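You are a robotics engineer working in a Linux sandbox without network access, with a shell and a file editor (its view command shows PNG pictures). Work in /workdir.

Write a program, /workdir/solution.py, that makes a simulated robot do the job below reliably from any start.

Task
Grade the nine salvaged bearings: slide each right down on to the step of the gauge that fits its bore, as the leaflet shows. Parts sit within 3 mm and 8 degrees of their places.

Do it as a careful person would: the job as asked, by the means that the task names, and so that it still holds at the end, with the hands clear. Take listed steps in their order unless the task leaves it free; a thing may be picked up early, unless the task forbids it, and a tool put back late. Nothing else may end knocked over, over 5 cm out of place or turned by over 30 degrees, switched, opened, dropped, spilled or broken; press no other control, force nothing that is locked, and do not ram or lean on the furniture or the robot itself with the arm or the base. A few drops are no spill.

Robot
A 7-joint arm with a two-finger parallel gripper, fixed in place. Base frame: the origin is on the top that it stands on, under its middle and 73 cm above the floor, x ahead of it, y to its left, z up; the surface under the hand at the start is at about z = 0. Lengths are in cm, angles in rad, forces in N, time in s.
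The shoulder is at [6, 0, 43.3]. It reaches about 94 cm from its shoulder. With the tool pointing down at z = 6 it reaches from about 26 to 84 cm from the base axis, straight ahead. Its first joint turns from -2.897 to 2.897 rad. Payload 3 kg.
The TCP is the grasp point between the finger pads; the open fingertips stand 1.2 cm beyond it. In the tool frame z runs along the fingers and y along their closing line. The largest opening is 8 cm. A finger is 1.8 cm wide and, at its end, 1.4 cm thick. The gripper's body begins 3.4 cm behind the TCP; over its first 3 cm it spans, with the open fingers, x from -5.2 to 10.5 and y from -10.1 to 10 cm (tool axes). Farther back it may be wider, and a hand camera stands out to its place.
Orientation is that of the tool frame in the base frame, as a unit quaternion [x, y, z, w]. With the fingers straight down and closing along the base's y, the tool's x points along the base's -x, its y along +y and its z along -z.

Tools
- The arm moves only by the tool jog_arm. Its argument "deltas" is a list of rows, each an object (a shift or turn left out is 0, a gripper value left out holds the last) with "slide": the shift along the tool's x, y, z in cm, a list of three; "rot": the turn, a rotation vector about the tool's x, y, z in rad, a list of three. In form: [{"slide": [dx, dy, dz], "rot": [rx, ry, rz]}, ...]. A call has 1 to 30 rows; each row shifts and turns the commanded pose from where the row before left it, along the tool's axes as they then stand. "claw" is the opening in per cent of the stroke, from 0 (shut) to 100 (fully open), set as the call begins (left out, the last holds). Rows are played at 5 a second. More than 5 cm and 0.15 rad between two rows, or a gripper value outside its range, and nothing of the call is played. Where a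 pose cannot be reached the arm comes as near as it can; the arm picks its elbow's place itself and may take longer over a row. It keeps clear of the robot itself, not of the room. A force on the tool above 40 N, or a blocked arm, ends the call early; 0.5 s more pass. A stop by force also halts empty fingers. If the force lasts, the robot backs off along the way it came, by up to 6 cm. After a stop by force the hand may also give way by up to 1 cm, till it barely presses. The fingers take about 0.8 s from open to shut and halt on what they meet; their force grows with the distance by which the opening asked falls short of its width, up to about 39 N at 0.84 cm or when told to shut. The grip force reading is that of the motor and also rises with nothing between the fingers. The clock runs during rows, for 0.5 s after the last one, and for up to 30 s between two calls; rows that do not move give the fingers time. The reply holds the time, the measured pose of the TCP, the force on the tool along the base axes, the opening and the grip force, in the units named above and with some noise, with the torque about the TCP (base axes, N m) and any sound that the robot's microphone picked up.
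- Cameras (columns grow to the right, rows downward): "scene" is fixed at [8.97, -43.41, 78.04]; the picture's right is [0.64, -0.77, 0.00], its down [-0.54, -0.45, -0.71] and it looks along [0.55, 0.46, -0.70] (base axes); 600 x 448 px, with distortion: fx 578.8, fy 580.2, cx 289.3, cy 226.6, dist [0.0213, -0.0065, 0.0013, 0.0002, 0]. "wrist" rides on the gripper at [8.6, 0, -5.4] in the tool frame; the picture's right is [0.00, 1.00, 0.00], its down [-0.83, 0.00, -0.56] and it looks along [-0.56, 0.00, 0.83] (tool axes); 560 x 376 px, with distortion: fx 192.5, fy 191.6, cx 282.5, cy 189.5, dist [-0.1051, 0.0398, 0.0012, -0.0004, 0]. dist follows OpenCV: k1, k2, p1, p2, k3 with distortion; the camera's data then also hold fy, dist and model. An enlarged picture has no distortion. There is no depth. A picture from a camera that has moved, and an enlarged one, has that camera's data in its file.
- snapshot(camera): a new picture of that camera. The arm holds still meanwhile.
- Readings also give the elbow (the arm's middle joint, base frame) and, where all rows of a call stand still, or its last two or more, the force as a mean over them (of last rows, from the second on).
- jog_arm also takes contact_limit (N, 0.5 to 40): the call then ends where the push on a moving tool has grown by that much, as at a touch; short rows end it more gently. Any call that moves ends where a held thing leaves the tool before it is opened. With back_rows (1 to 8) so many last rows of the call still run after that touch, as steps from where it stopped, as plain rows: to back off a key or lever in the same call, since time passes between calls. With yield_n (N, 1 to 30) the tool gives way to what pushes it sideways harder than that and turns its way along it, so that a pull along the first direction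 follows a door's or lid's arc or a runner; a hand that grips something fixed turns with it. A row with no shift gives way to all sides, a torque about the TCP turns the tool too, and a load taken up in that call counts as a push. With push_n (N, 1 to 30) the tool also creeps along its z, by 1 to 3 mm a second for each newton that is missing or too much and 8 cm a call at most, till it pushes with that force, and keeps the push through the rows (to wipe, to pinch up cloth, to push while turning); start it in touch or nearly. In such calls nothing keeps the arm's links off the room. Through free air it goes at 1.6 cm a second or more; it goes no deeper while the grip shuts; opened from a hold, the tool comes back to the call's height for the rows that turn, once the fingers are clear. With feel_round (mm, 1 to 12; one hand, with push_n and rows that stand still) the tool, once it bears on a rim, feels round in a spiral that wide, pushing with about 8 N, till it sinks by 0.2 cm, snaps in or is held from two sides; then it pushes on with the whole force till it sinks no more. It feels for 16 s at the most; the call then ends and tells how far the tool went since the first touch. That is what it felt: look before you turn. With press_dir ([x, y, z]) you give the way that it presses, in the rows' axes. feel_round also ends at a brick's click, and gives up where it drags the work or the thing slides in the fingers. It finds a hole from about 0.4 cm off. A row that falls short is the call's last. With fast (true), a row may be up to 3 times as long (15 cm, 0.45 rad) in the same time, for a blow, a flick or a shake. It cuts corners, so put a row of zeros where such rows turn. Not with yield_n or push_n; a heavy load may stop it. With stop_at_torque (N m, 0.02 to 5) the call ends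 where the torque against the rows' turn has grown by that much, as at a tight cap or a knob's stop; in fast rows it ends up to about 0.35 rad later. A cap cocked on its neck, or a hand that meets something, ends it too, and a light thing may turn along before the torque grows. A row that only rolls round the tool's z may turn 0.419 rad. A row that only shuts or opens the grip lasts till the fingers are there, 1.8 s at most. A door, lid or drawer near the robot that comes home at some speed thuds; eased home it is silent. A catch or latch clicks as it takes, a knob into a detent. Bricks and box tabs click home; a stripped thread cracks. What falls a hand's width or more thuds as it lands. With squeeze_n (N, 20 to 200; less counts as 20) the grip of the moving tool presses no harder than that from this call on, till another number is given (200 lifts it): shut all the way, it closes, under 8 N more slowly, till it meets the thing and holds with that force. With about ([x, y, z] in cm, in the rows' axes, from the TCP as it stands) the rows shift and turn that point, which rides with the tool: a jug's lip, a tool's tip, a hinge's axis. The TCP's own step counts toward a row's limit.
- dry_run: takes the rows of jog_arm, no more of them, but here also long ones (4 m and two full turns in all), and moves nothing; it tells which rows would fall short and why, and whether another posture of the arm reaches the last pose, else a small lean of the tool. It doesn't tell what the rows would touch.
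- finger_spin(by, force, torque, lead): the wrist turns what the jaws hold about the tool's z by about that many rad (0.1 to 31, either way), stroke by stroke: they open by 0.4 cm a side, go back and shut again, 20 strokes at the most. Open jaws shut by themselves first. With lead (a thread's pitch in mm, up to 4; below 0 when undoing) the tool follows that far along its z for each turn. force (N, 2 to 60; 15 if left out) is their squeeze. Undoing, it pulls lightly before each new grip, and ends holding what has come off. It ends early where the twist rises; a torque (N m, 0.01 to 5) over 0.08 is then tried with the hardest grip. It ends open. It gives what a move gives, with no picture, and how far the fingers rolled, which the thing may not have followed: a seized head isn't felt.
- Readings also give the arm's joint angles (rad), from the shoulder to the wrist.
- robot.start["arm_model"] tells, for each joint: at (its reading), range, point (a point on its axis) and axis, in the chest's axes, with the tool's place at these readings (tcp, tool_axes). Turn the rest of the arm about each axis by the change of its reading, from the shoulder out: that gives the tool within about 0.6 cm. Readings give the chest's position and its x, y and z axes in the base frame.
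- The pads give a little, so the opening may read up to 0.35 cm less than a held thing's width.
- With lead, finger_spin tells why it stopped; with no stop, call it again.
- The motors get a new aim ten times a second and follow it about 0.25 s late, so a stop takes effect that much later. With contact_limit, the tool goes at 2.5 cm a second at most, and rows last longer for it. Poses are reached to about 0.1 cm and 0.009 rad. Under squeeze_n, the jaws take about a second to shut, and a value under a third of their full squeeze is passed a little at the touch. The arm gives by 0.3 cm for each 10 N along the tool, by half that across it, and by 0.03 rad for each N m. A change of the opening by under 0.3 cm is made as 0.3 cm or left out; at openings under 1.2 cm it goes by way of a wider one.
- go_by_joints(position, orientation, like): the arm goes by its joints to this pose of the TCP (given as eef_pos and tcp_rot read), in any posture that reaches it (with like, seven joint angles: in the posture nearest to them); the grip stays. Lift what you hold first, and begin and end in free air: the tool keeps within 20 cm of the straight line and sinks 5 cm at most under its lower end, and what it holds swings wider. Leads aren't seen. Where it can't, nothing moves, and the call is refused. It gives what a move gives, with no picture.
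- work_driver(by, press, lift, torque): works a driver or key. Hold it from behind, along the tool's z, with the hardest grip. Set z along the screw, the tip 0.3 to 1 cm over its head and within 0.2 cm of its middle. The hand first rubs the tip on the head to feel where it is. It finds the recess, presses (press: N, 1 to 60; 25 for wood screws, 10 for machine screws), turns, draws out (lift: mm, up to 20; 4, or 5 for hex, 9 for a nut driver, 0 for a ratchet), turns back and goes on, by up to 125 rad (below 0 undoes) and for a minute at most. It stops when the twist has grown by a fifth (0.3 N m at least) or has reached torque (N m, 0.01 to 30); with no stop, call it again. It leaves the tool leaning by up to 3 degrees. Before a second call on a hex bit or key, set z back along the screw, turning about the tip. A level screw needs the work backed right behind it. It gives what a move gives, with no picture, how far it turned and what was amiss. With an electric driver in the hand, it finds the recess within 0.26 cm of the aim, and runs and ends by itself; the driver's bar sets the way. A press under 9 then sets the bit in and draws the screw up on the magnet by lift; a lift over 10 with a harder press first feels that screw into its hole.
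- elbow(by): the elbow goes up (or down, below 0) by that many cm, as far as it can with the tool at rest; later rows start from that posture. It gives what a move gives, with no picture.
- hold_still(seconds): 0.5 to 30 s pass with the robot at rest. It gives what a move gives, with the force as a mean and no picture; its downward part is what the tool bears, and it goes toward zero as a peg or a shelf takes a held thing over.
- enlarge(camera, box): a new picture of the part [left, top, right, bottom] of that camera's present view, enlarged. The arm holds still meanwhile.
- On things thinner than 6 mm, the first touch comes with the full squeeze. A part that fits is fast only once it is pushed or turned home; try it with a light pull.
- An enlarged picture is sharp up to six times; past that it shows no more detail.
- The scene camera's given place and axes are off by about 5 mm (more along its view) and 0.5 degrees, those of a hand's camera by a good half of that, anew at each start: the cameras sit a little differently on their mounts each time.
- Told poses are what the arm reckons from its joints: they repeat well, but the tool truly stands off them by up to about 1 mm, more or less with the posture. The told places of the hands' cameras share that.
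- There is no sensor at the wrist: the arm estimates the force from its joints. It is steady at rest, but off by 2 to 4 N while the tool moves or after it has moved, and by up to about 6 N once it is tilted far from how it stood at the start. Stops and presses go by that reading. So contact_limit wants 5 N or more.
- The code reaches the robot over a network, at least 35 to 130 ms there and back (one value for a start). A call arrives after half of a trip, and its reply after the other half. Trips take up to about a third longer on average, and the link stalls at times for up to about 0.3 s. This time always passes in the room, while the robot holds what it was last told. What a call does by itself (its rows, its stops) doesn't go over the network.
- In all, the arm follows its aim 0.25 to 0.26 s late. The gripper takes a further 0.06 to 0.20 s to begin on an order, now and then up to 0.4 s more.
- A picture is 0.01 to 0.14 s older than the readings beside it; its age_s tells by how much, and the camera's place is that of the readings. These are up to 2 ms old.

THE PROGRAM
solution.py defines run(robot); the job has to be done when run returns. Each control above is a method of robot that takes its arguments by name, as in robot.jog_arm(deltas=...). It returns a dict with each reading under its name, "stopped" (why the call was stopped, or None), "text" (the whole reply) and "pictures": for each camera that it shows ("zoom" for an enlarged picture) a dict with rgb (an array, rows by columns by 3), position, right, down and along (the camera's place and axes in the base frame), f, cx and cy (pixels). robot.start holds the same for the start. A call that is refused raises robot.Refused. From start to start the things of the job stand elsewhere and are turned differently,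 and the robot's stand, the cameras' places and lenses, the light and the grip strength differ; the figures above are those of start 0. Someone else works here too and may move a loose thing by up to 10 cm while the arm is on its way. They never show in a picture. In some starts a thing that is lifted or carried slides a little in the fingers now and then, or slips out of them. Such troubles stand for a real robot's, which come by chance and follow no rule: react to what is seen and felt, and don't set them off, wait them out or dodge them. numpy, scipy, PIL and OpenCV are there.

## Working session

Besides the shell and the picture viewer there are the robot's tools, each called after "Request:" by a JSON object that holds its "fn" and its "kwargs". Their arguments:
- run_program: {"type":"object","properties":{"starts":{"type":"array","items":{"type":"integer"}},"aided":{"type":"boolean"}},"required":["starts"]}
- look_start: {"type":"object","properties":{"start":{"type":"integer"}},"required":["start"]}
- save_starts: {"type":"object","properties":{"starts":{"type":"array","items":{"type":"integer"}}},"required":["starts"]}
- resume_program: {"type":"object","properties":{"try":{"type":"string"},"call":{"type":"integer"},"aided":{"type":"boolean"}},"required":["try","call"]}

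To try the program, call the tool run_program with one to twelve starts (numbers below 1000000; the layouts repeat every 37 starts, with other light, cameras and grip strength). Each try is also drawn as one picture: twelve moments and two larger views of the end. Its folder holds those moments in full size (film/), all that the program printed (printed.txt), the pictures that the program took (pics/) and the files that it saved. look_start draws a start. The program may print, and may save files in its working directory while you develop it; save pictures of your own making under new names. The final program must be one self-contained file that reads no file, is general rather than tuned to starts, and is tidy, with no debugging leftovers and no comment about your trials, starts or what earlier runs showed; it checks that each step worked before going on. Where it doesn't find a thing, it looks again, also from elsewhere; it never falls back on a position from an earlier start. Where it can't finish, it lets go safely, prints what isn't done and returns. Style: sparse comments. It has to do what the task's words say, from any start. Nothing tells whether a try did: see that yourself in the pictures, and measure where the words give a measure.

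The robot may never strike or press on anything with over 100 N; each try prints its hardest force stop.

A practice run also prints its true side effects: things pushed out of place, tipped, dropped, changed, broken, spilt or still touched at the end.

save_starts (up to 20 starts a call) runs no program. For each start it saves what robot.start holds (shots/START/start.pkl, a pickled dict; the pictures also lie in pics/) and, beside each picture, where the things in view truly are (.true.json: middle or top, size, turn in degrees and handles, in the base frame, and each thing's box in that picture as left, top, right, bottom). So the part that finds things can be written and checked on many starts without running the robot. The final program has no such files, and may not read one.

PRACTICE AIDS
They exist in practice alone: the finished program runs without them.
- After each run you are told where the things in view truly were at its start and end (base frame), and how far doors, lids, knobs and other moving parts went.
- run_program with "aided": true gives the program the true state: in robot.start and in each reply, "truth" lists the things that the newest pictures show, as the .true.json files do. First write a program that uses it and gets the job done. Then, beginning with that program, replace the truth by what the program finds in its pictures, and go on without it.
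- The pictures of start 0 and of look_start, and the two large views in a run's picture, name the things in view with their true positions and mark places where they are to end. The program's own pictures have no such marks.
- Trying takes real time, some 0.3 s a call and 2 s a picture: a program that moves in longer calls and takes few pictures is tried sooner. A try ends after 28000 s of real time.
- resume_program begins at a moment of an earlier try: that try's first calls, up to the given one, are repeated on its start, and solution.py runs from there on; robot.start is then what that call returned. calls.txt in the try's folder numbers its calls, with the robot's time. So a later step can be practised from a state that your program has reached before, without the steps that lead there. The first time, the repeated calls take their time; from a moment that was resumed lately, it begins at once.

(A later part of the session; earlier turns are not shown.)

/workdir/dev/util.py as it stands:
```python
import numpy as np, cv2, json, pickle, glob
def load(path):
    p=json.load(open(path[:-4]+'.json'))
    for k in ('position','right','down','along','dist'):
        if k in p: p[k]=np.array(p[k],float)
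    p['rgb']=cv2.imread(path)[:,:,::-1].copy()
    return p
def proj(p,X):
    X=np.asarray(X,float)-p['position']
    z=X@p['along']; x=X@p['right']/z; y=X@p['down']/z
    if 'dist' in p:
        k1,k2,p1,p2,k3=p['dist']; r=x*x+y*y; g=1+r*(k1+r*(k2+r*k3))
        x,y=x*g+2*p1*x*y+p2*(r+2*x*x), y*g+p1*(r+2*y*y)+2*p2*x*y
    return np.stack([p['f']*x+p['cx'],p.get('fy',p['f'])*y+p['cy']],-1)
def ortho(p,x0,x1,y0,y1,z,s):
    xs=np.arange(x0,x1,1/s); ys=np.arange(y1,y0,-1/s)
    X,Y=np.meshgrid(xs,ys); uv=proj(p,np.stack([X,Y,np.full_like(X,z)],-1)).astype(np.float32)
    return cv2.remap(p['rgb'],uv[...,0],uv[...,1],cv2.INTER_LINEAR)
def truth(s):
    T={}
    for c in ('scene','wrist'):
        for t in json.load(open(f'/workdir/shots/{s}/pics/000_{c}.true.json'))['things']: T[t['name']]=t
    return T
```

View /tmp/m.png

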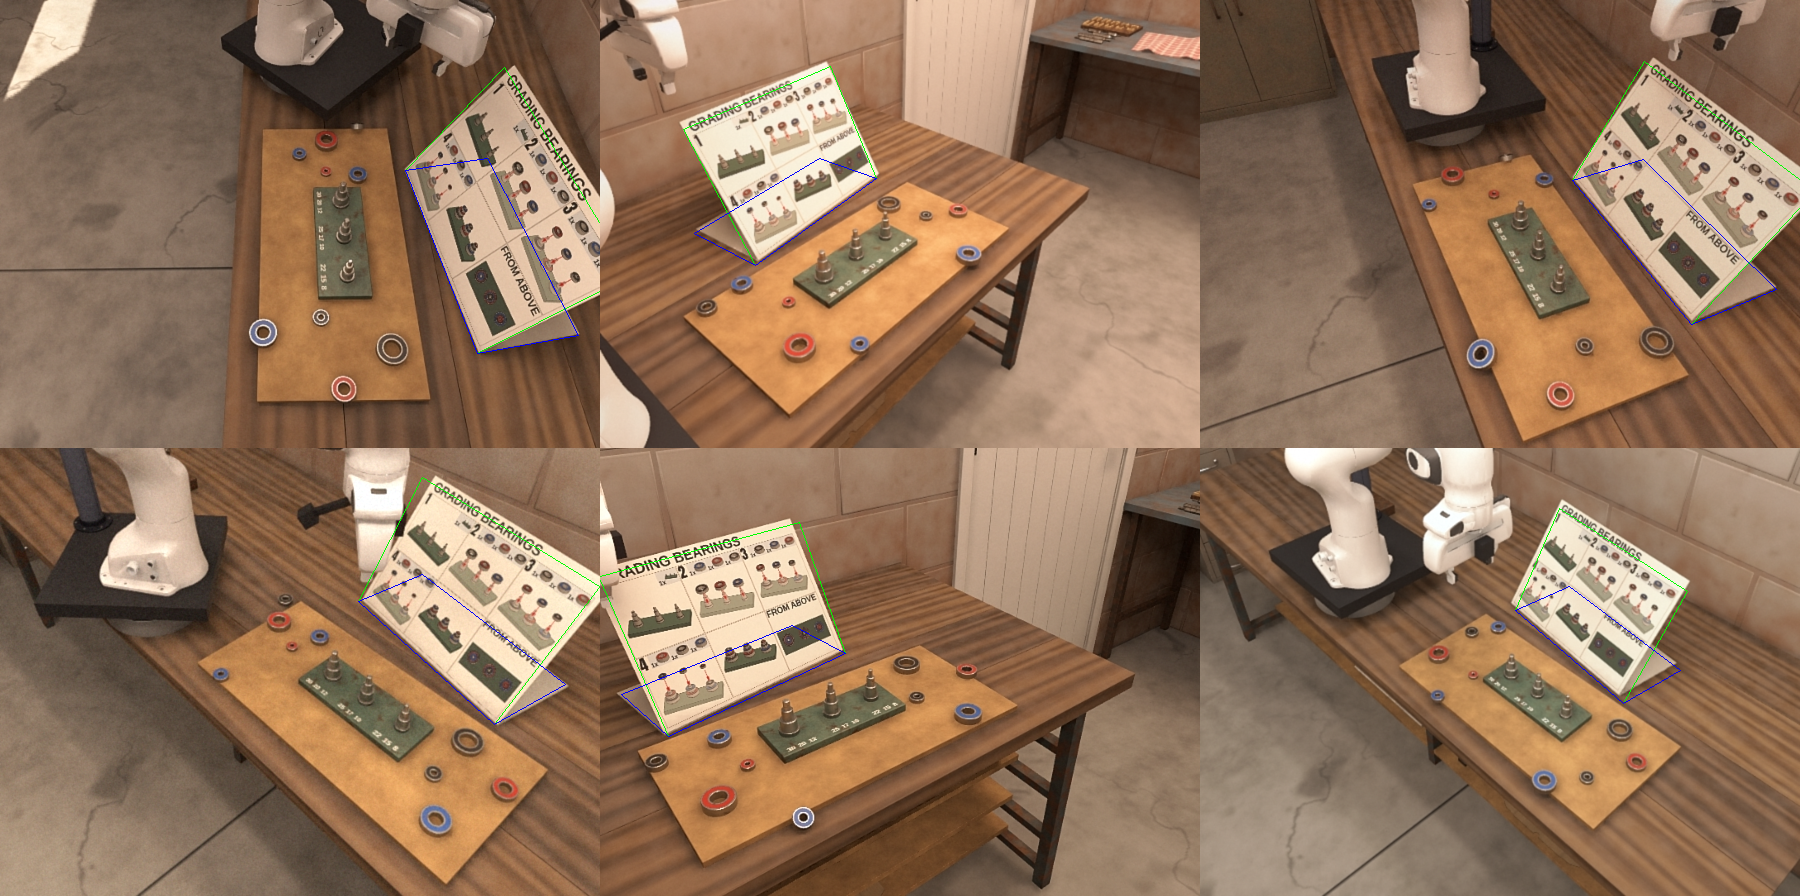

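```bash
cd /workdir/dev; cat > p1_base.py <<'E'
"""Grade nine bearings on the stepped gauge: large ones first, then medium, then small."""
from collections import namedtuple

import cv2
import numpy as np
from scipy.optimize import least_squares
from scipy.spatial.transform import Rotation

Kind = namedtuple('Kind', 'name colour post step bore outer width')
Ring = namedtuple('Ring', 'kind top normal score')
Grasp = namedtuple('Grasp', 'pitch heading offset')

# In the leaflet's order; bore and outer are radii (cm).
KINDS = [
    Kind('large black', 'black', 0, 1, 1.50, 2.75, 1.3),
    Kind('large red', 'red', 1, 1, 1.25, 2.60, 1.5),
    Kind('large blue', 'blue', 2, 1, 1.10, 2.50, 1.4),
    Kind('medium red', 'red', 0, 2, 1.00, 2.10, 1.2),
    Kind('medium blue', 'blue', 1, 2, 0.85, 2.00, 1.2),
    Kind('medium black', 'black', 2, 2, 0.75, 1.75, 1.1),
    Kind('small blue', 'blue', 0, 3, 0.60, 1.60, 1.0),
    Kind('small black', 'black', 1, 3, 0.50, 1.50, 0.9),
    Kind('small red', 'red', 2, 3, 0.40, 1.20, 0.8),
]
BOARD = np.array([30.5, 14.5, 1.2])  # half length, half width, top
PLATE = np.array([12.5, 5.0, 2.8])
POST_PLACES = np.array([[-8.5, 0.5, 0], [0, 0.5, 0], [8.5, 0.5, 0]])
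# For each post: the collar, then its three steps.
STEP_TOPS = np.array([[3.6, 5.6, 7.5, 9.2], [3.6, 5.8, 7.7, 9.3], [3.6, 5.7, 7.5, 9.0]])
STEP_RADII = np.array([[1.8, 1.5, 1.0, 0.6], [1.55, 1.25, 0.85, 0.5], [1.4, 1.1, 0.75, 0.4]]) - 0.016
CHAMFER = 0.12
LEAFLET_FACE = np.array([[-21, -9.65, 0], [21, -9.65, 0], [21, 4.4, 26.5], [-21, 4.4, 26.5]])

UP = np.array([0.0, 0.0, 1.0])
TOOL_DOWN = np.diag([-1.0, 1.0, -1.0])


class Retry(Exception):
    """A step did not work; look again and start it over."""


def unit(v):
    return v / np.maximum(np.linalg.norm(v, axis=-1, keepdims=True), 1e-9)


def turn(rotvec):
    return Rotation.from_rotvec(rotvec).as_matrix()


def rotvec(matrix):
    return Rotation.from_matrix(matrix).as_rotvec()


def angle(a, b):
    return np.arccos(np.clip((unit(a) * unit(b)).sum(-1), -1, 1))


def tip_to(normal):
    """The smallest rotation that takes the z axis to the normal."""
    return turn(unit(np.cross(UP, normal) + [1e-9, 0, 0]) * angle(UP, normal)[..., None])


def hand_axes(heading, pitch):
    """Tool axes: pointing down, leant by pitch so that the camera rises, then turned about the vertical."""
    return turn(heading * UP) @ turn([0, pitch, 0]) @ TOOL_DOWN


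def placed(pose, points):
    """Points of a thing that stands at pose = (x, y, yaw), in the base frame."""
    return np.asarray(points, float) @ turn(pose[2] * UP).T + [pose[0], pose[1], 0]


def spokes(count):
    a = np.linspace(0, 2 * np.pi, count, endpoint=False)
    return np.stack([np.cos(a), np.sin(a), 0 * a], 1)


def grid(*axes):
    return np.stack(np.meshgrid(*axes, indexing='ij'), -1).reshape(-1, len(axes))


def span(half, step):
    n = int(round(half / step))
    return np.arange(-n, n + 1) * step


E
cat > p2_vision.py <<'E'
class Picture:
    def __init__(self, data, mount=np.zeros(6)):
        self.data = data
        self.rgb = cv2.GaussianBlur(np.asarray(data['rgb'], np.float32), (0, 0), 0.8)
        self.size = np.array(self.rgb.shape[1::-1])
        self.focal = np.array([data['f'], data.get('fy', data['f'])])
        self.centre = np.array([data['cx'], data['cy']])
        self.told_position = np.array(data['position'], float)
        self.told_axes = turn(rotvec(np.stack([data['right'], data['down'], data['along']], 1)))
        self.remount(mount)

    def remount(self, mount):
        self.position = self.told_position + self.told_axes @ mount[:3]
        self.axes = self.told_axes @ turn(mount[3:])

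    def project(self, points):
        local = (points - self.position) @ self.axes
        xy = np.clip(local[..., :2] / np.maximum(local[..., 2:], 1e-6), -9, 9)
        if self.data.get('dist') is not None:
            k1, k2, p1, p2, k3 = self.data['dist']
            x, y = xy[..., 0], xy[..., 1]
            r = x * x + y * y
            gain = 1 + r * (k1 + r * (k2 + r * k3))
            xy = np.stack([x * gain + 2 * p1 * x * y + p2 * (r + 2 * x * x),
                           y * gain + 2 * p2 * x * y + p1 * (r + 2 * y * y)], -1)
        return xy * self.focal + self.centre

    def shows(self, pixels, border=3):
        return ((pixels >= border) & (pixels < self.size - 1 - border)).all(-1)

    def scale(self, point):
        return self.focal[0] / max((point - self.position) @ self.axes[:, 2], 1.0)

    def sample(self, pixels, image=None):
        pixels = pixels.astype(np.float32)
        return cv2.remap(self.rgb if image is None else image, pixels[..., 0], pixels[..., 1],
                         cv2.INTER_LINEAR, borderMode=cv2.BORDER_REPLICATE)

    def across(self, points, tangents):
        pixels = self.project(points)
        along = unit(self.project(points + 0.01 * tangents) - pixels)
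        return pixels, along[..., ::-1] * [1, -1]

    def edges(self, pixels, normals, reach):
        """Offset and strength of the best edge within reach along each normal."""
        steps = span(reach + 1, 0.5)
        line = self.sample(pixels[:, None] + steps[:, None] * normals[:, None])
        slope = np.linalg.norm(line[:, 2:] - line[:, :-2], axis=2)
        left, mid, right = slope[:, :-2], slope[:, 1:-1], slope[:, 2:]
        steps = steps[2:-2]
        merit = np.sqrt(mid) * ((mid >= left) & (mid > right)) * np.exp(-(steps / reach) ** 2)
        best = np.arange(len(pixels)), merit.argmax(1)
        bend = np.minimum(left[best] - 2 * mid[best] + right[best], -1e-6)
        offset = steps[best[1]] + np.clip(0.25 * (left[best] - right[best]) / bend, -0.5, 0.5)
        return offset, mid[best] * (merit[best] > 0) * self.shows(pixels)

    def edge_match(self, pixels, normals, width):
        """How well each row of points lies on edges, from 0 to 1."""
        step = self.sample(pixels + width * normals) - self.sample(pixels - width * normals)
        return (np.sqrt(np.minimum(np.linalg.norm(step, axis=-1) / 80, 1)) * self.shows(pixels)).mean(-1)


def match_edges(picture, points, tangents, reach):
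    pixels, normals = picture.across(points, tangents)
    offset, strength = picture.edges(pixels, normals, reach)
    found = strength > 3.5
    return found, (pixels + offset[:, None] * normals)[found], normals[found]


def fit_edges(views, model, guess, reaches, prior):
    """Fit parameters to edges. model(x, i) gives points and tangents for picture i and may remount it."""
    x = np.array(guess, float)
    for reach in reaches:
        matches = [match_edges(view, *model(x, i), reach) for i, view in enumerate(views)]

        def misfit(y):
            parts = [prior(y)]
            for i, (found, edge, normals) in enumerate(matches):
                points = model(y, i)[0][found]
                parts.append(((views[i].project(points) - edge) * normals).sum(1))
            return np.concatenate(parts)

        x = least_squares(misfit, x, loss='soft_l1', f_scale=0.4, x_scale='jac', max_nfev=8).x
    return x


def on_edges(picture, points, tangents):
    pixels, normals = picture.across(points, tangents)
    offset, strength = picture.edges(pixels, normals, 2.5)
    return (strength > 3.5) * np.exp(-(offset / 0.9) ** 2)


def outline_pairs(corners, margin, count):
    """Points just inside and just outside a rectangle's sides."""
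    inside, outside = [], []
    for i in range(4):
        a, b, c = corners[i], corners[(i + 1) % 4], corners[(i + 2) % 4]
        line = a + np.linspace(0.1, 0.9, count)[:, None] * (b - a)
        inside.append(line + margin * unit(c - b))
        outside.append(line - margin * unit(c - b))
    return np.concatenate(inside), np.concatenate(outside)


def rectangle(size):
    return size * np.array([[-1, -1, 1], [1, -1, 1], [1, 1, 1], [-1, 1, 1]])


def outline_scores(pictures, corners, contrast, poses, margin, count):
    points = np.concatenate(outline_pairs(corners, margin, count))
    scores = []
    for chunk in np.array_split(poses, len(poses) // 4000 + 1):
        world = points @ turn(chunk[:, 2:] * UP).transpose(0, 2, 1) + (chunk * [1, 1, 0])[:, None]
        total, seen = 0, 0
        for picture in pictures:
            pixels = picture.project(world)
            inside, outside = np.split(np.log(picture.sample(pixels) + 5), 2, axis=1)
            valid = np.logical_and(*np.split(picture.shows(pixels), 2, axis=1))
            total = total + np.tanh(contrast(inside - outside)) * valid
            seen = seen + valid
        scores.append((total / np.maximum(seen, 1)).mean(1))
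    return np.concatenate(scores)


def fit_outline(pictures, corners, contrast, poses, step, finest):
    """The best of the poses for a flat rectangle, refined, and its score."""
    pose = poses[outline_scores(pictures, corners, contrast, poses, step, 6).argmax()]
    lever = np.abs(corners[:, 0]).max()
    while step > finest:
        step /= 2
        poses = pose + grid(*[span(3, 1)] * 3) * [step, step, step / lever]
        scores = outline_scores(pictures, corners, contrast, poses, 1.5 * step, 16)
        pose = poses[scores.argmax()]
    return pose, outline_scores(pictures, corners, contrast, pose[None], 1.0, 16)[0]


def green_on_orange(change):
    return np.minimum((change[..., 1] - change[..., 0]) / 0.2, -change[..., 0] / 0.3)


def orange_on_wood(change):
    return (change[..., 0] + change[..., 1] - change[..., 2]) / 0.4


def white_on_room(change):
    return np.minimum(change[..., 2], change[..., 1]) / 0.6


def find_plate(picture):
    poses = grid(span(90, 2), span(90, 2), np.radians(np.arange(0, 180, 10)))
    poses = poses[picture.shows(picture.project(poses * [1, 1, 0] + PLATE[2] * UP))]
    poses = poses[np.abs(np.hypot(poses[:, 0], poses[:, 1]) - 55) < 35]
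    if not len(poses):
        return None, 0.0
    return fit_outline([picture], rectangle(PLATE), green_on_orange, poses, 2.0, 0.2)


def find_leaflet(pictures, gauge):
    beside = grid(span(22, 2), np.arange(18, 44, 2.0), np.radians(span(30, 5)))
    poses = []
    for yaw in gauge[2], gauge[2] + np.pi:
        places = placed([gauge[0], gauge[1], yaw], beside * [1, 1, 0])
        poses.append(np.c_[places[:, :2], beside[:, 2] + yaw])
    return fit_outline(pictures, LEAFLET_FACE, white_on_room, np.concatenate(poses), 2.0, 0.3)


def find_board(pictures, gauge):
    poses = gauge + grid(span(10, 1), span(10, 1), np.radians(span(10, 2)))
    return fit_outline(pictures, rectangle(BOARD), orange_on_wood, poses, 1.0, 0.1)


def post_edges(post, foot, camera, first_step=1):
    """The chamfers' circles that the camera can see, relative to the post's foot."""
    out = spokes(40)
    radii, tops = STEP_RADII[post], STEP_TOPS[post]
    eye = camera - foot
    points, tangents = [], []
    for step in range(first_step, 4):
        flat = out * (radii[step] - CHAMFER) + tops[step] * UP
        rim = out * radii[step] + (tops[step] - CHAMFER) * UP
        facing = (unit(out + UP) * unit(eye - rim)).sum(1)
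        for circle, seen in (flat, np.abs(facing - 0.1) > 0.15), (rim, facing > 0.25):
            for above in range(step + 1, 4):
                for z in np.linspace(tops[above - 1], tops[above], 6):
                    crossing = circle + (eye - circle) * ((z - circle[0, 2]) / (eye[2] - circle[0, 2]))
                    seen = seen & (np.linalg.norm(crossing[:, :2], axis=1) > radii[above] + 0.03)
            points.append(circle[seen])
            tangents.append(np.cross(UP, out)[seen])
    return np.concatenate(points), np.concatenate(tangents)


def locate_post(picture, post, foot, search, depth, first_step=1):
    """The post's foot and the fit's score. It is sought so far across and along the line of sight."""
    points, tangents = post_edges(post, foot, picture.position, first_step)
    normals = picture.across(points + foot, tangents)[1]
    sight = tip_to(unit(picture.position - foot - 7 * UP))
    pixel = 1 / picture.scale(foot + 7 * UP)
    shifts = grid(span(search, 2 * pixel), span(search, 2 * pixel), span(depth, 0.3)) @ sight.T
    scores = [picture.edge_match(picture.project(points + foot + chunk[:, None]), normals, 1.2)
              for chunk in np.array_split(shifts, len(shifts) // 4000 + 1)]
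    start = foot + shifts[np.concatenate(scores).argmax()]
    points, tangents = post_edges(post, start, picture.position, first_step)
    found = fit_edges([picture], lambda x, i: (points + x, tangents), start, (3, 2, 2),
                      lambda x: (x - foot) @ sight[:, 2:] / max(depth, 0.02))
    return found, on_edges(picture, points + found, tangents).mean()


def calibrate(sightings, gauge, mount):
    """The camera's error on its mount and the gauge's place, from (picture, post, foot) sightings."""
    views = [picture for picture, _, _ in sightings]
    shapes = [post_edges(post, foot, picture.position) for picture, post, foot in sightings]
    pixels = [view.project(shape[0] + s[2]) for view, shape, s in zip(views, shapes, sightings)]

    def prior(x):
        return np.r_[x[:3] / 0.3, x[3:6] / 0.006, x[9] / 0.01]

    def model(x, i):
        views[i].remount(x[:6])
        return shapes[i][0] + placed(x[6:9], POST_PLACES[sightings[i][1]]) + x[9] * UP, shapes[i][1]

    def misfit(x):
        points = [model(x, i)[0] for i in range(len(views))]
        return np.concatenate([(v.project(p) - q).ravel() for v, p, q in zip(views, points, pixels)] + [prior(x)])

    x = least_squares(misfit, np.r_[mount, gauge, 0], x_scale='jac').x
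    return x[:6], x[6:9], x[9], np.sqrt(np.mean(misfit(x) ** 2))


def face_radii(kind):
    """Edges on a bearing's face: the outer rim, the seal's two borders and the bore's rim."""
    wall = kind.outer - kind.bore
    return 0.998 * np.array([kind.outer - 0.07, kind.outer - 0.22 * wall, kind.bore + 0.2 * wall, kind.bore + 0.05])


def face_edges(kind, top, normal, count=48):
    out = spokes(count) @ tip_to(normal).T
    return top + np.concatenate([r * out for r in face_radii(kind)]), np.tile(np.cross(normal, out), (4, 1))


def seal_colour(picture, kind, top, normal):
    band = spokes(24) @ tip_to(normal).T * face_radii(kind)[1:3].mean()
    red, green, blue = np.log(picture.sample(picture.project(top + band)[None])[0] + 5).T
    if np.median(red - green) > 0.48:
        return 'red'
    return 'blue' if np.median(blue - green) > 0.04 else 'black'


def fit_ring(pictures, kind, top, normal, reaches=(4, 3, 2), level=False):
    frame = tip_to(normal)

    def pose(x):
        return x[:3], normal if level else unit(frame @ [x[3], x[4], 1])

    start = np.r_[top, 0, 0]
    x = fit_edges(pictures, lambda x, i: face_edges(kind, *pose(x)), start, reaches, lambda x: x - start)
    top, normal = pose(x)
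    scores = []
    for picture in pictures:
        hits = on_edges(picture, *face_edges(kind, top, normal)).reshape(4, -1).mean(1)
        scores.append(hits @ [0.15, 0.35, 0.35, 0.15] * (seal_colour(picture, kind, top, normal) == kind.colour))
    return Ring(kind, top, normal, min(scores))


def find_ellipses(picture):
    """Ellipses along the zero crossings of band-passed brightness and colour."""
    red, green, blue = np.log(picture.rgb + 12).transpose(2, 0, 1)
    found = []
    for channel in green, red - green, blue - red:
        for fine, wide in (0.6, 2.5), (1.2, 7.0):
            band = cv2.GaussianBlur(channel, (0, 0), fine) - cv2.GaussianBlur(channel, (0, 0), wide)
            for level in -0.04, 0.04:
                contours = cv2.findContours((band > level).astype(np.uint8), cv2.RETR_LIST, cv2.CHAIN_APPROX_NONE)[0]
                for contour in contours:
                    n = len(contour)
                    if n < 28:
                        continue
                    pieces = [(0, n)] + [(i * n // 6, n // 2) for i in range(6) if n >= 80]
                    pieces += [(i * n // 8, n // 4) for i in range(8) if n >= 200]
                    for first, length in pieces:
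                        arc = np.roll(contour[:, 0], -first, 0)[:length].astype(np.float32)
                        (x, y), (a, b), tilt = cv2.fitEllipse(arc)
                        if not 8 < max(a, b) < picture.size[0] or min(a, b) < 0.2 * max(a, b) or length < 0.6 * (a + b):
                            continue
                        shape = turn(np.radians(tilt) * UP)[:2, :2] * [a / 2, b / 2]
                        miss = np.std(np.linalg.norm((arc - [x, y]) @ np.linalg.inv(shape).T, axis=1)) * min(a, b) / 2
                        if miss < 0.45 + 0.004 * max(a, b):
                            found.append((miss / np.sqrt(length), np.array([x, y]), shape))
                            if length == n:
                                break
    ellipses = []
    for _, middle, shape in sorted(found, key=lambda item: item[0]):
        size = np.linalg.norm(shape)
        if all(np.linalg.norm(middle - m) + abs(size - np.linalg.norm(s)) > 0.8 + 0.02 * size for m, s in ellipses):
            ellipses.append((middle, shape))
    return ellipses


def circle_poses(picture, middle, shape):
    """The two circles of radius 1 that look like this ellipse: (centre seen from the camera, normal)."""
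    to_unit = np.linalg.inv(shape) @ np.c_[np.diag(picture.focal), picture.centre - middle]
    (neg, low, high), axes = np.linalg.eigh(to_unit.T @ to_unit - np.outer(UP, UP))
    a, b = np.sqrt(max(high - low, 0) / (high - neg)), np.sqrt((low - neg) / (high - neg))
    poses = []
    for sign in 1, -1:
        normal = sign * a * axes[:, 2] + b * axes[:, 0]
        centre = (sign * a * neg * axes[:, 2] + b * high * axes[:, 0]) / np.sqrt(-neg * high)
        centre = centre * np.sign(centre[2])
        poses.append((picture.axes @ centre, picture.axes @ normal * -np.sign(normal @ centre)))
    return poses


def find_rings(picture, kinds, plausible):
    """Bearings of these kinds in the picture, best first. plausible(ring, slack) sorts out impossible poses."""
    guesses = []
    for middle, shape in find_ellipses(picture):
        for centre, normal in circle_poses(picture, middle, shape):
            for kind in kinds:
                for radius in face_radii(kind)[:3]:
                    top = picture.position + radius * centre
                    if not plausible(Ring(kind, top, normal, 0), 0.08 * radius * np.linalg.norm(centre)):
                        continue
                    if seal_colour(picture, kind, top, normal) == kind.colour:
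                        pixels, normals = picture.across(*face_edges(kind, top, normal, 24))
                        width = max(1.0, 0.04 * picture.scale(top))
                        guesses.append(Ring(kind, top, normal, picture.edge_match(pixels[None], normals, width)[0]))
    rings, tried = [], []
    for guess in sorted(guesses, key=lambda ring: -ring.score):
        alike = [g for g in tried if g.kind == guess.kind and angle(g.top - picture.position, guess.top - picture.position)
                 < guess.kind.bore / np.linalg.norm(guess.top - picture.position)]
        if guess.score < 0.35 or len(alike) > 3 or sum(angle(g.normal, guess.normal) < 0.2 for g in alike) > 1:
            continue
        tried.append(guess)
        ring = fit_ring([picture], guess.kind, guess.top, guess.normal, (3, 2, 2))
        if ring.score > 0.5 and plausible(ring, 0.025 * np.linalg.norm(ring.top - picture.position)):
            rings.append(ring)
    return sorted(rings, key=lambda ring: -ring.score)


E
cat > t_coarse.py <<'E'
import pickle,time,sys
from util import truth
exec(open('p1_base.py').read()+open('p2_vision.py').read())
np.set_printoptions(precision=2,suppress=True)
def err(pose,t,per=360):
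    if t is None: return np.r_[pose[:2],np.degrees(pose[2])]
    return np.r_[pose[:2]-t['centre'][:2],(np.degrees(pose[2])-t['yaw']+per/2)%per-per/2]
for s in map(int,sys.argv[1:]):
    d=pickle.load(open(f'../shots/{s}/start.pkl','rb')); T=truth(s%37); P=[Picture(d['pictures'][c]) for c in ('scene','wrist')]
    t=time.time(); G=[find_plate(p) for p in P]; g=max(G,key=lambda g:g[1])[0]
    L=find_leaflet(P[:1],g)
    print(s,*[f"{err(p,T.get('bearing gauge'),180) if p is not None else None} {sc:.2f} |" for p,sc in G],'leaf',err(L[0],T.get('leaflet')),'%.2f'%L[1],'%.1fs'%(time.time()-t))
E
python3 t_coarse.py $(seq 0 36)
```

```text
0 [-0.25 -0.12  0.  ] 0.80 | [-0.12  0.25  0.  ] 0.59 | leaf [16.75 12.17  2.14] 0.29 1.2s
1 [ 0.75  0.12 -0.57] 0.74 | [ 0.12 -0.38  0.  ] 0.78 | leaf [57.62 36.62  3.18] 0.69 1.8s
2 [63.75  9.88  0.  ] 0.79 | [62.   12.    0.57] 0.63 | leaf [ 0.05 -0.83 -0.68] 0.68 1.8s
3 [ 0.48  0.15 -0.16] 0.61 | [-0.52 -0.48 -0.16] 0.57 | leaf [-1.22  0.1   1.21] 0.58 1.6s
4 [-0.5  -0.38  0.57] 0.78 | [-0.62  0.5   0.  ] 0.72 | leaf [-0.35  0.67 -0.88] 0.65 1.1s
5 [58.5   6.12  0.  ] 0.75 | [57.38  6.75  0.  ] 0.55 | leaf [ 1.75  1.92 -2.  ] 0.74 1.3s
6 [-0.35  0.52 -0.16] 0.62 | [-0.35  0.15 -0.42] 0.72 | leaf [-0.6   2.28  1.36] 0.55 1.9s
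7 [-0.77 -1.1  -0.16] 0.57 | [-0.77 -0.1  -0.16] 0.71 | leaf [-2.6  -1.34  2.53] 0.62 2.2s
8 [53.25  1.38  0.  ] 0.70 | [52.38  2.25  0.  ] 0.64 | leaf [-0.85  1.27  0.73] 0.70 1.9s
9 [-0.25 -0.35 -0.16] 0.75 | [-0.62 -0.73 -0.16] 0.72 | leaf [ 52.77 -14.09 322.8 ] 0.72 1.8s
10 [-0.25 -1.    0.57] 0.83 | [-0.5  -0.25 -0.57] 0.62 | leaf [-0.32  0.24  0.21] 0.72 1.2s
11 [ 0.27 -0.7  -0.73] 0.84 | [-0.35  0.05 -0.16] 0.72 | leaf [ 1.27 -0.14 -0.78] 0.69 1.8s
12 [ 0.   -0.38 -0.57] 0.68 | [ 0.   -0.38 -0.57] 0.78 | leaf [54.78 29.1   3.06] 0.55 1.5s
13 [59.75 10.88  0.  ] 0.80 | [57.5  11.88  0.  ] 0.50 | leaf [ 1.45  0.42 -1.  ] 0.72 2.0s
14 [ 0.15  0.7  -0.42] 0.69 | [ 0.02 -0.18 -0.42] 0.65 | leaf [-1.18  1.    0.9 ] 0.62 1.4s
15 [58.    6.75  0.  ] 0.69 | [57.38  5.25 -0.57] 0.81 | leaf [64.67 35.94  5.79] 0.61 1.4s
16 [-0.73 -1.82 -0.16] 0.78 | [-1.1  -1.2  -0.16] 0.69 | leaf [ 62.41  -5.79 308.48] 0.78 1.8s
17 [-0.38 -0.88  0.  ] 0.67 | [-1.   -0.25  0.  ] 0.77 | leaf [-2.25  0.8  -1.  ] 0.54 1.6s
18 [ 0.9  -0.23 -0.42] 0.64 | [-0.35  0.15  0.16] 0.57 | leaf [1.29 1.28 1.54] 0.53 1.8s
19 [ 1.5   0.25 -0.57] 0.57 | [-0.12  0.12  0.  ] 0.73 | leaf [48.88 36.38 10.  ] 0.63 2.2s
20 [ 0.88 -0.12 -0.57] 0.66 | [ 0.12 -0.62  0.  ] 0.69 | leaf [59.62 42.12  6.59] 0.69 1.7s
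21 [57.75 12.   -0.57] 0.59 | [57. 12.  0.] 0.44 | leaf [-1.62  1.41  1.43] 0.64 2.1s
22 [-0.75 -0.88  0.  ] 0.70 | [-1.25  0.38  0.  ] 0.47 | leaf [-0.25  1.52 -1.27] 0.77 1.3s
23 [ 1.1  -0.98  0.16] 0.73 | [ 0.1  -0.48  0.42] 0.40 | leaf [22.04 69.29 45.16] 0.83 1.7s
24 [1.15 0.2  0.42] 0.68 | [-0.6   0.07 -0.16] 0.64 | leaf [0.34 0.18 1.05] 0.43 1.7s
25 [58.12 11.5  -1.15] 0.75 | [57.62 12.25  0.26] 0.52 | leaf [-0.31  1.93  0.81] 0.67 2.1s
26 [ 0.25 -0.38 -0.57] 0.77 | [ 0.12 -0.25 -0.57] 0.70 | leaf [-0.6   1.38  0.02] 0.73 2.0s
27 [ 0.4   0.3  -0.42] 0.59 | [-0.48 -0.32 -0.16] 0.81 | leaf [ 67.05  -8.47 318.48] 0.61 2.3s
28 [-1.5   0.12  0.  ] 0.75 | [-0.62 -0.25  0.  ] 0.64 | leaf [-2.7   2.58  2.32] 0.65 1.8s
29 [ 0.5  -0.62  0.  ] 0.71 | [0.12 0.25 0.  ] 0.64 | leaf [ 1.    0.12 -0.68] 0.50 1.1s
30 [39.38 49.75 44.01] 0.69 | [ 87.5 -20.5 156.3] 0.15 | leaf [ 9.54 61.8  52.65] 0.69 1.7s
31 [58.   11.75  0.  ] 0.70 | [57.25 11.5   0.  ] 0.49 | leaf [-1.25  2.25  1.95] 0.72 2.0s
32 [ 0.12 -0.38 -0.57] 0.74 | [-0.12 -0.5  -0.26] 0.79 | leaf [ 44.    34.81 362.01] 0.75 1.6s
33 [ 0.75 -1.    0.  ] 0.73 | [-0.38  0.38  0.  ] 0.61 | leaf [ 0.35 -0.4  -0.09] 0.73 2.0s
34 [ 1.5  -1.25  0.  ] 0.71 | [-0.25  0.62  0.  ] 0.63 | leaf [ 0.85 -0.4  -0.32] 0.76 1.8s
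35 [-0.23  0.95 -0.73] 0.60 | [-0.23 -0.3   0.16] 0.61 | leaf [-2.07  0.96  1.52] 0.65 1.8s
36 [53.12  1.12 -0.57] 0.74 | [51.88  0.25 -0.57] 0.68 | leaf [47.18 30.93 -0.35] 0.69 1.6s
```

```bash
cd /workdir; ls; ls dev; cat dev/p1_base.py
```

```text
dev
pics
runs
shots
solution.py
start0
survey.py
base.py
fit2.py
fit3.py
fitmodel.py
kin.py
m005.npy
mont.py
p1_base.py
p2_vision.py
t_coarse.py
util.py
"""Grade nine bearings on the stepped gauge: large ones first, then medium, then small."""
from collections import namedtuple

import cv2
import numpy as np
from scipy.optimize import least_squares
from scipy.spatial.transform import Rotation

Kind = namedtuple('Kind', 'name colour post step bore outer width')
Ring = namedtuple('Ring', 'kind top normal score')
Grasp = namedtuple('Grasp', 'pitch heading offset')

# In the leaflet's order; bore and outer are radii (cm).
KINDS = [
    Kind('large black', 'black', 0, 1, 1.50, 2.75, 1.3),
    Kind('large red', 'red', 1, 1, 1.25, 2.60, 1.5),
    Kind('large blue', 'blue', 2, 1, 1.10, 2.50, 1.4),
    Kind('medium red', 'red', 0, 2, 1.00, 2.10, 1.2),
    Kind('medium blue', 'blue', 1, 2, 0.85, 2.00, 1.2),
    Kind('medium black', 'black', 2, 2, 0.75, 1.75, 1.1),
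    Kind('small blue', 'blue', 0, 3, 0.60, 1.60, 1.0),
    Kind('small black', 'black', 1, 3, 0.50, 1.50, 0.9),
    Kind('small red', 'red', 2, 3, 0.40, 1.20, 0.8),
]
BOARD = np.array([30.5, 14.5, 1.2])  # half length, half width, top
PLATE = np.array([12.5, 5.0, 2.8])
POST_PLACES = np.array([[-8.5, 0.5, 0], [0, 0.5, 0], [8.5, 0.5, 0]])
# For each post: the collar, then its three steps.
STEP_TOPS = np.array([[3.6, 5.6, 7.5, 9.2], [3.6, 5.8, 7.7, 9.3], [3.6, 5.7, 7.5, 9.0]])
STEP_RADII = np.array([[1.8, 1.5, 1.0, 0.6], [1.55, 1.25, 0.85, 0.5], [1.4, 1.1, 0.75, 0.4]]) - 0.016
CHAMFER = 0.12
LEAFLET_FACE = np.array([[-21, -9.65, 0], [21, -9.65, 0], [21, 4.4, 26.5], [-21, 4.4, 26.5]])

UP = np.array([0.0, 0.0, 1.0])
TOOL_DOWN = np.diag([-1.0, 1.0, -1.0])


class Retry(Exception):
    """A step did not work; look again and start it over."""


def unit(v):
    return v / np.maximum(np.linalg.norm(v, axis=-1, keepdims=True), 1e-9)


def turn(rotvec):
    return Rotation.from_rotvec(rotvec).as_matrix()


def rotvec(matrix):
    return Rotation.from_matrix(matrix).as_rotvec()


def angle(a, b):
    return np.arccos(np.clip((unit(a) * unit(b)).sum(-1), -1, 1))


def tip_to(normal):
    """The smallest rotation that takes the z axis to the normal."""
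    return turn(unit(np.cross(UP, normal) + [1e-9, 0, 0]) * angle(UP, normal)[..., None])


def hand_axes(heading, pitch):
    """Tool axes: pointing down, leant by pitch so that the camera rises, then turned about the vertical."""
    return turn(heading * UP) @ turn([0, pitch, 0]) @ TOOL_DOWN


def placed(pose, points):
    """Points of a thing that stands at pose = (x, y, yaw), in the base frame."""
    return np.asarray(points, float) @ turn(pose[2] * UP).T + [pose[0], pose[1], 0]


def spokes(count):
    a = np.linspace(0, 2 * np.pi, count, endpoint=False)
    return np.stack([np.cos(a), np.sin(a), 0 * a], 1)


def grid(*axes):
    return np.stack(np.meshgrid(*axes, indexing='ij'), -1).reshape(-1, len(axes))


def span(half, step):
    n = int(round(half / step))
    return np.arange(-n, n + 1) * step
```

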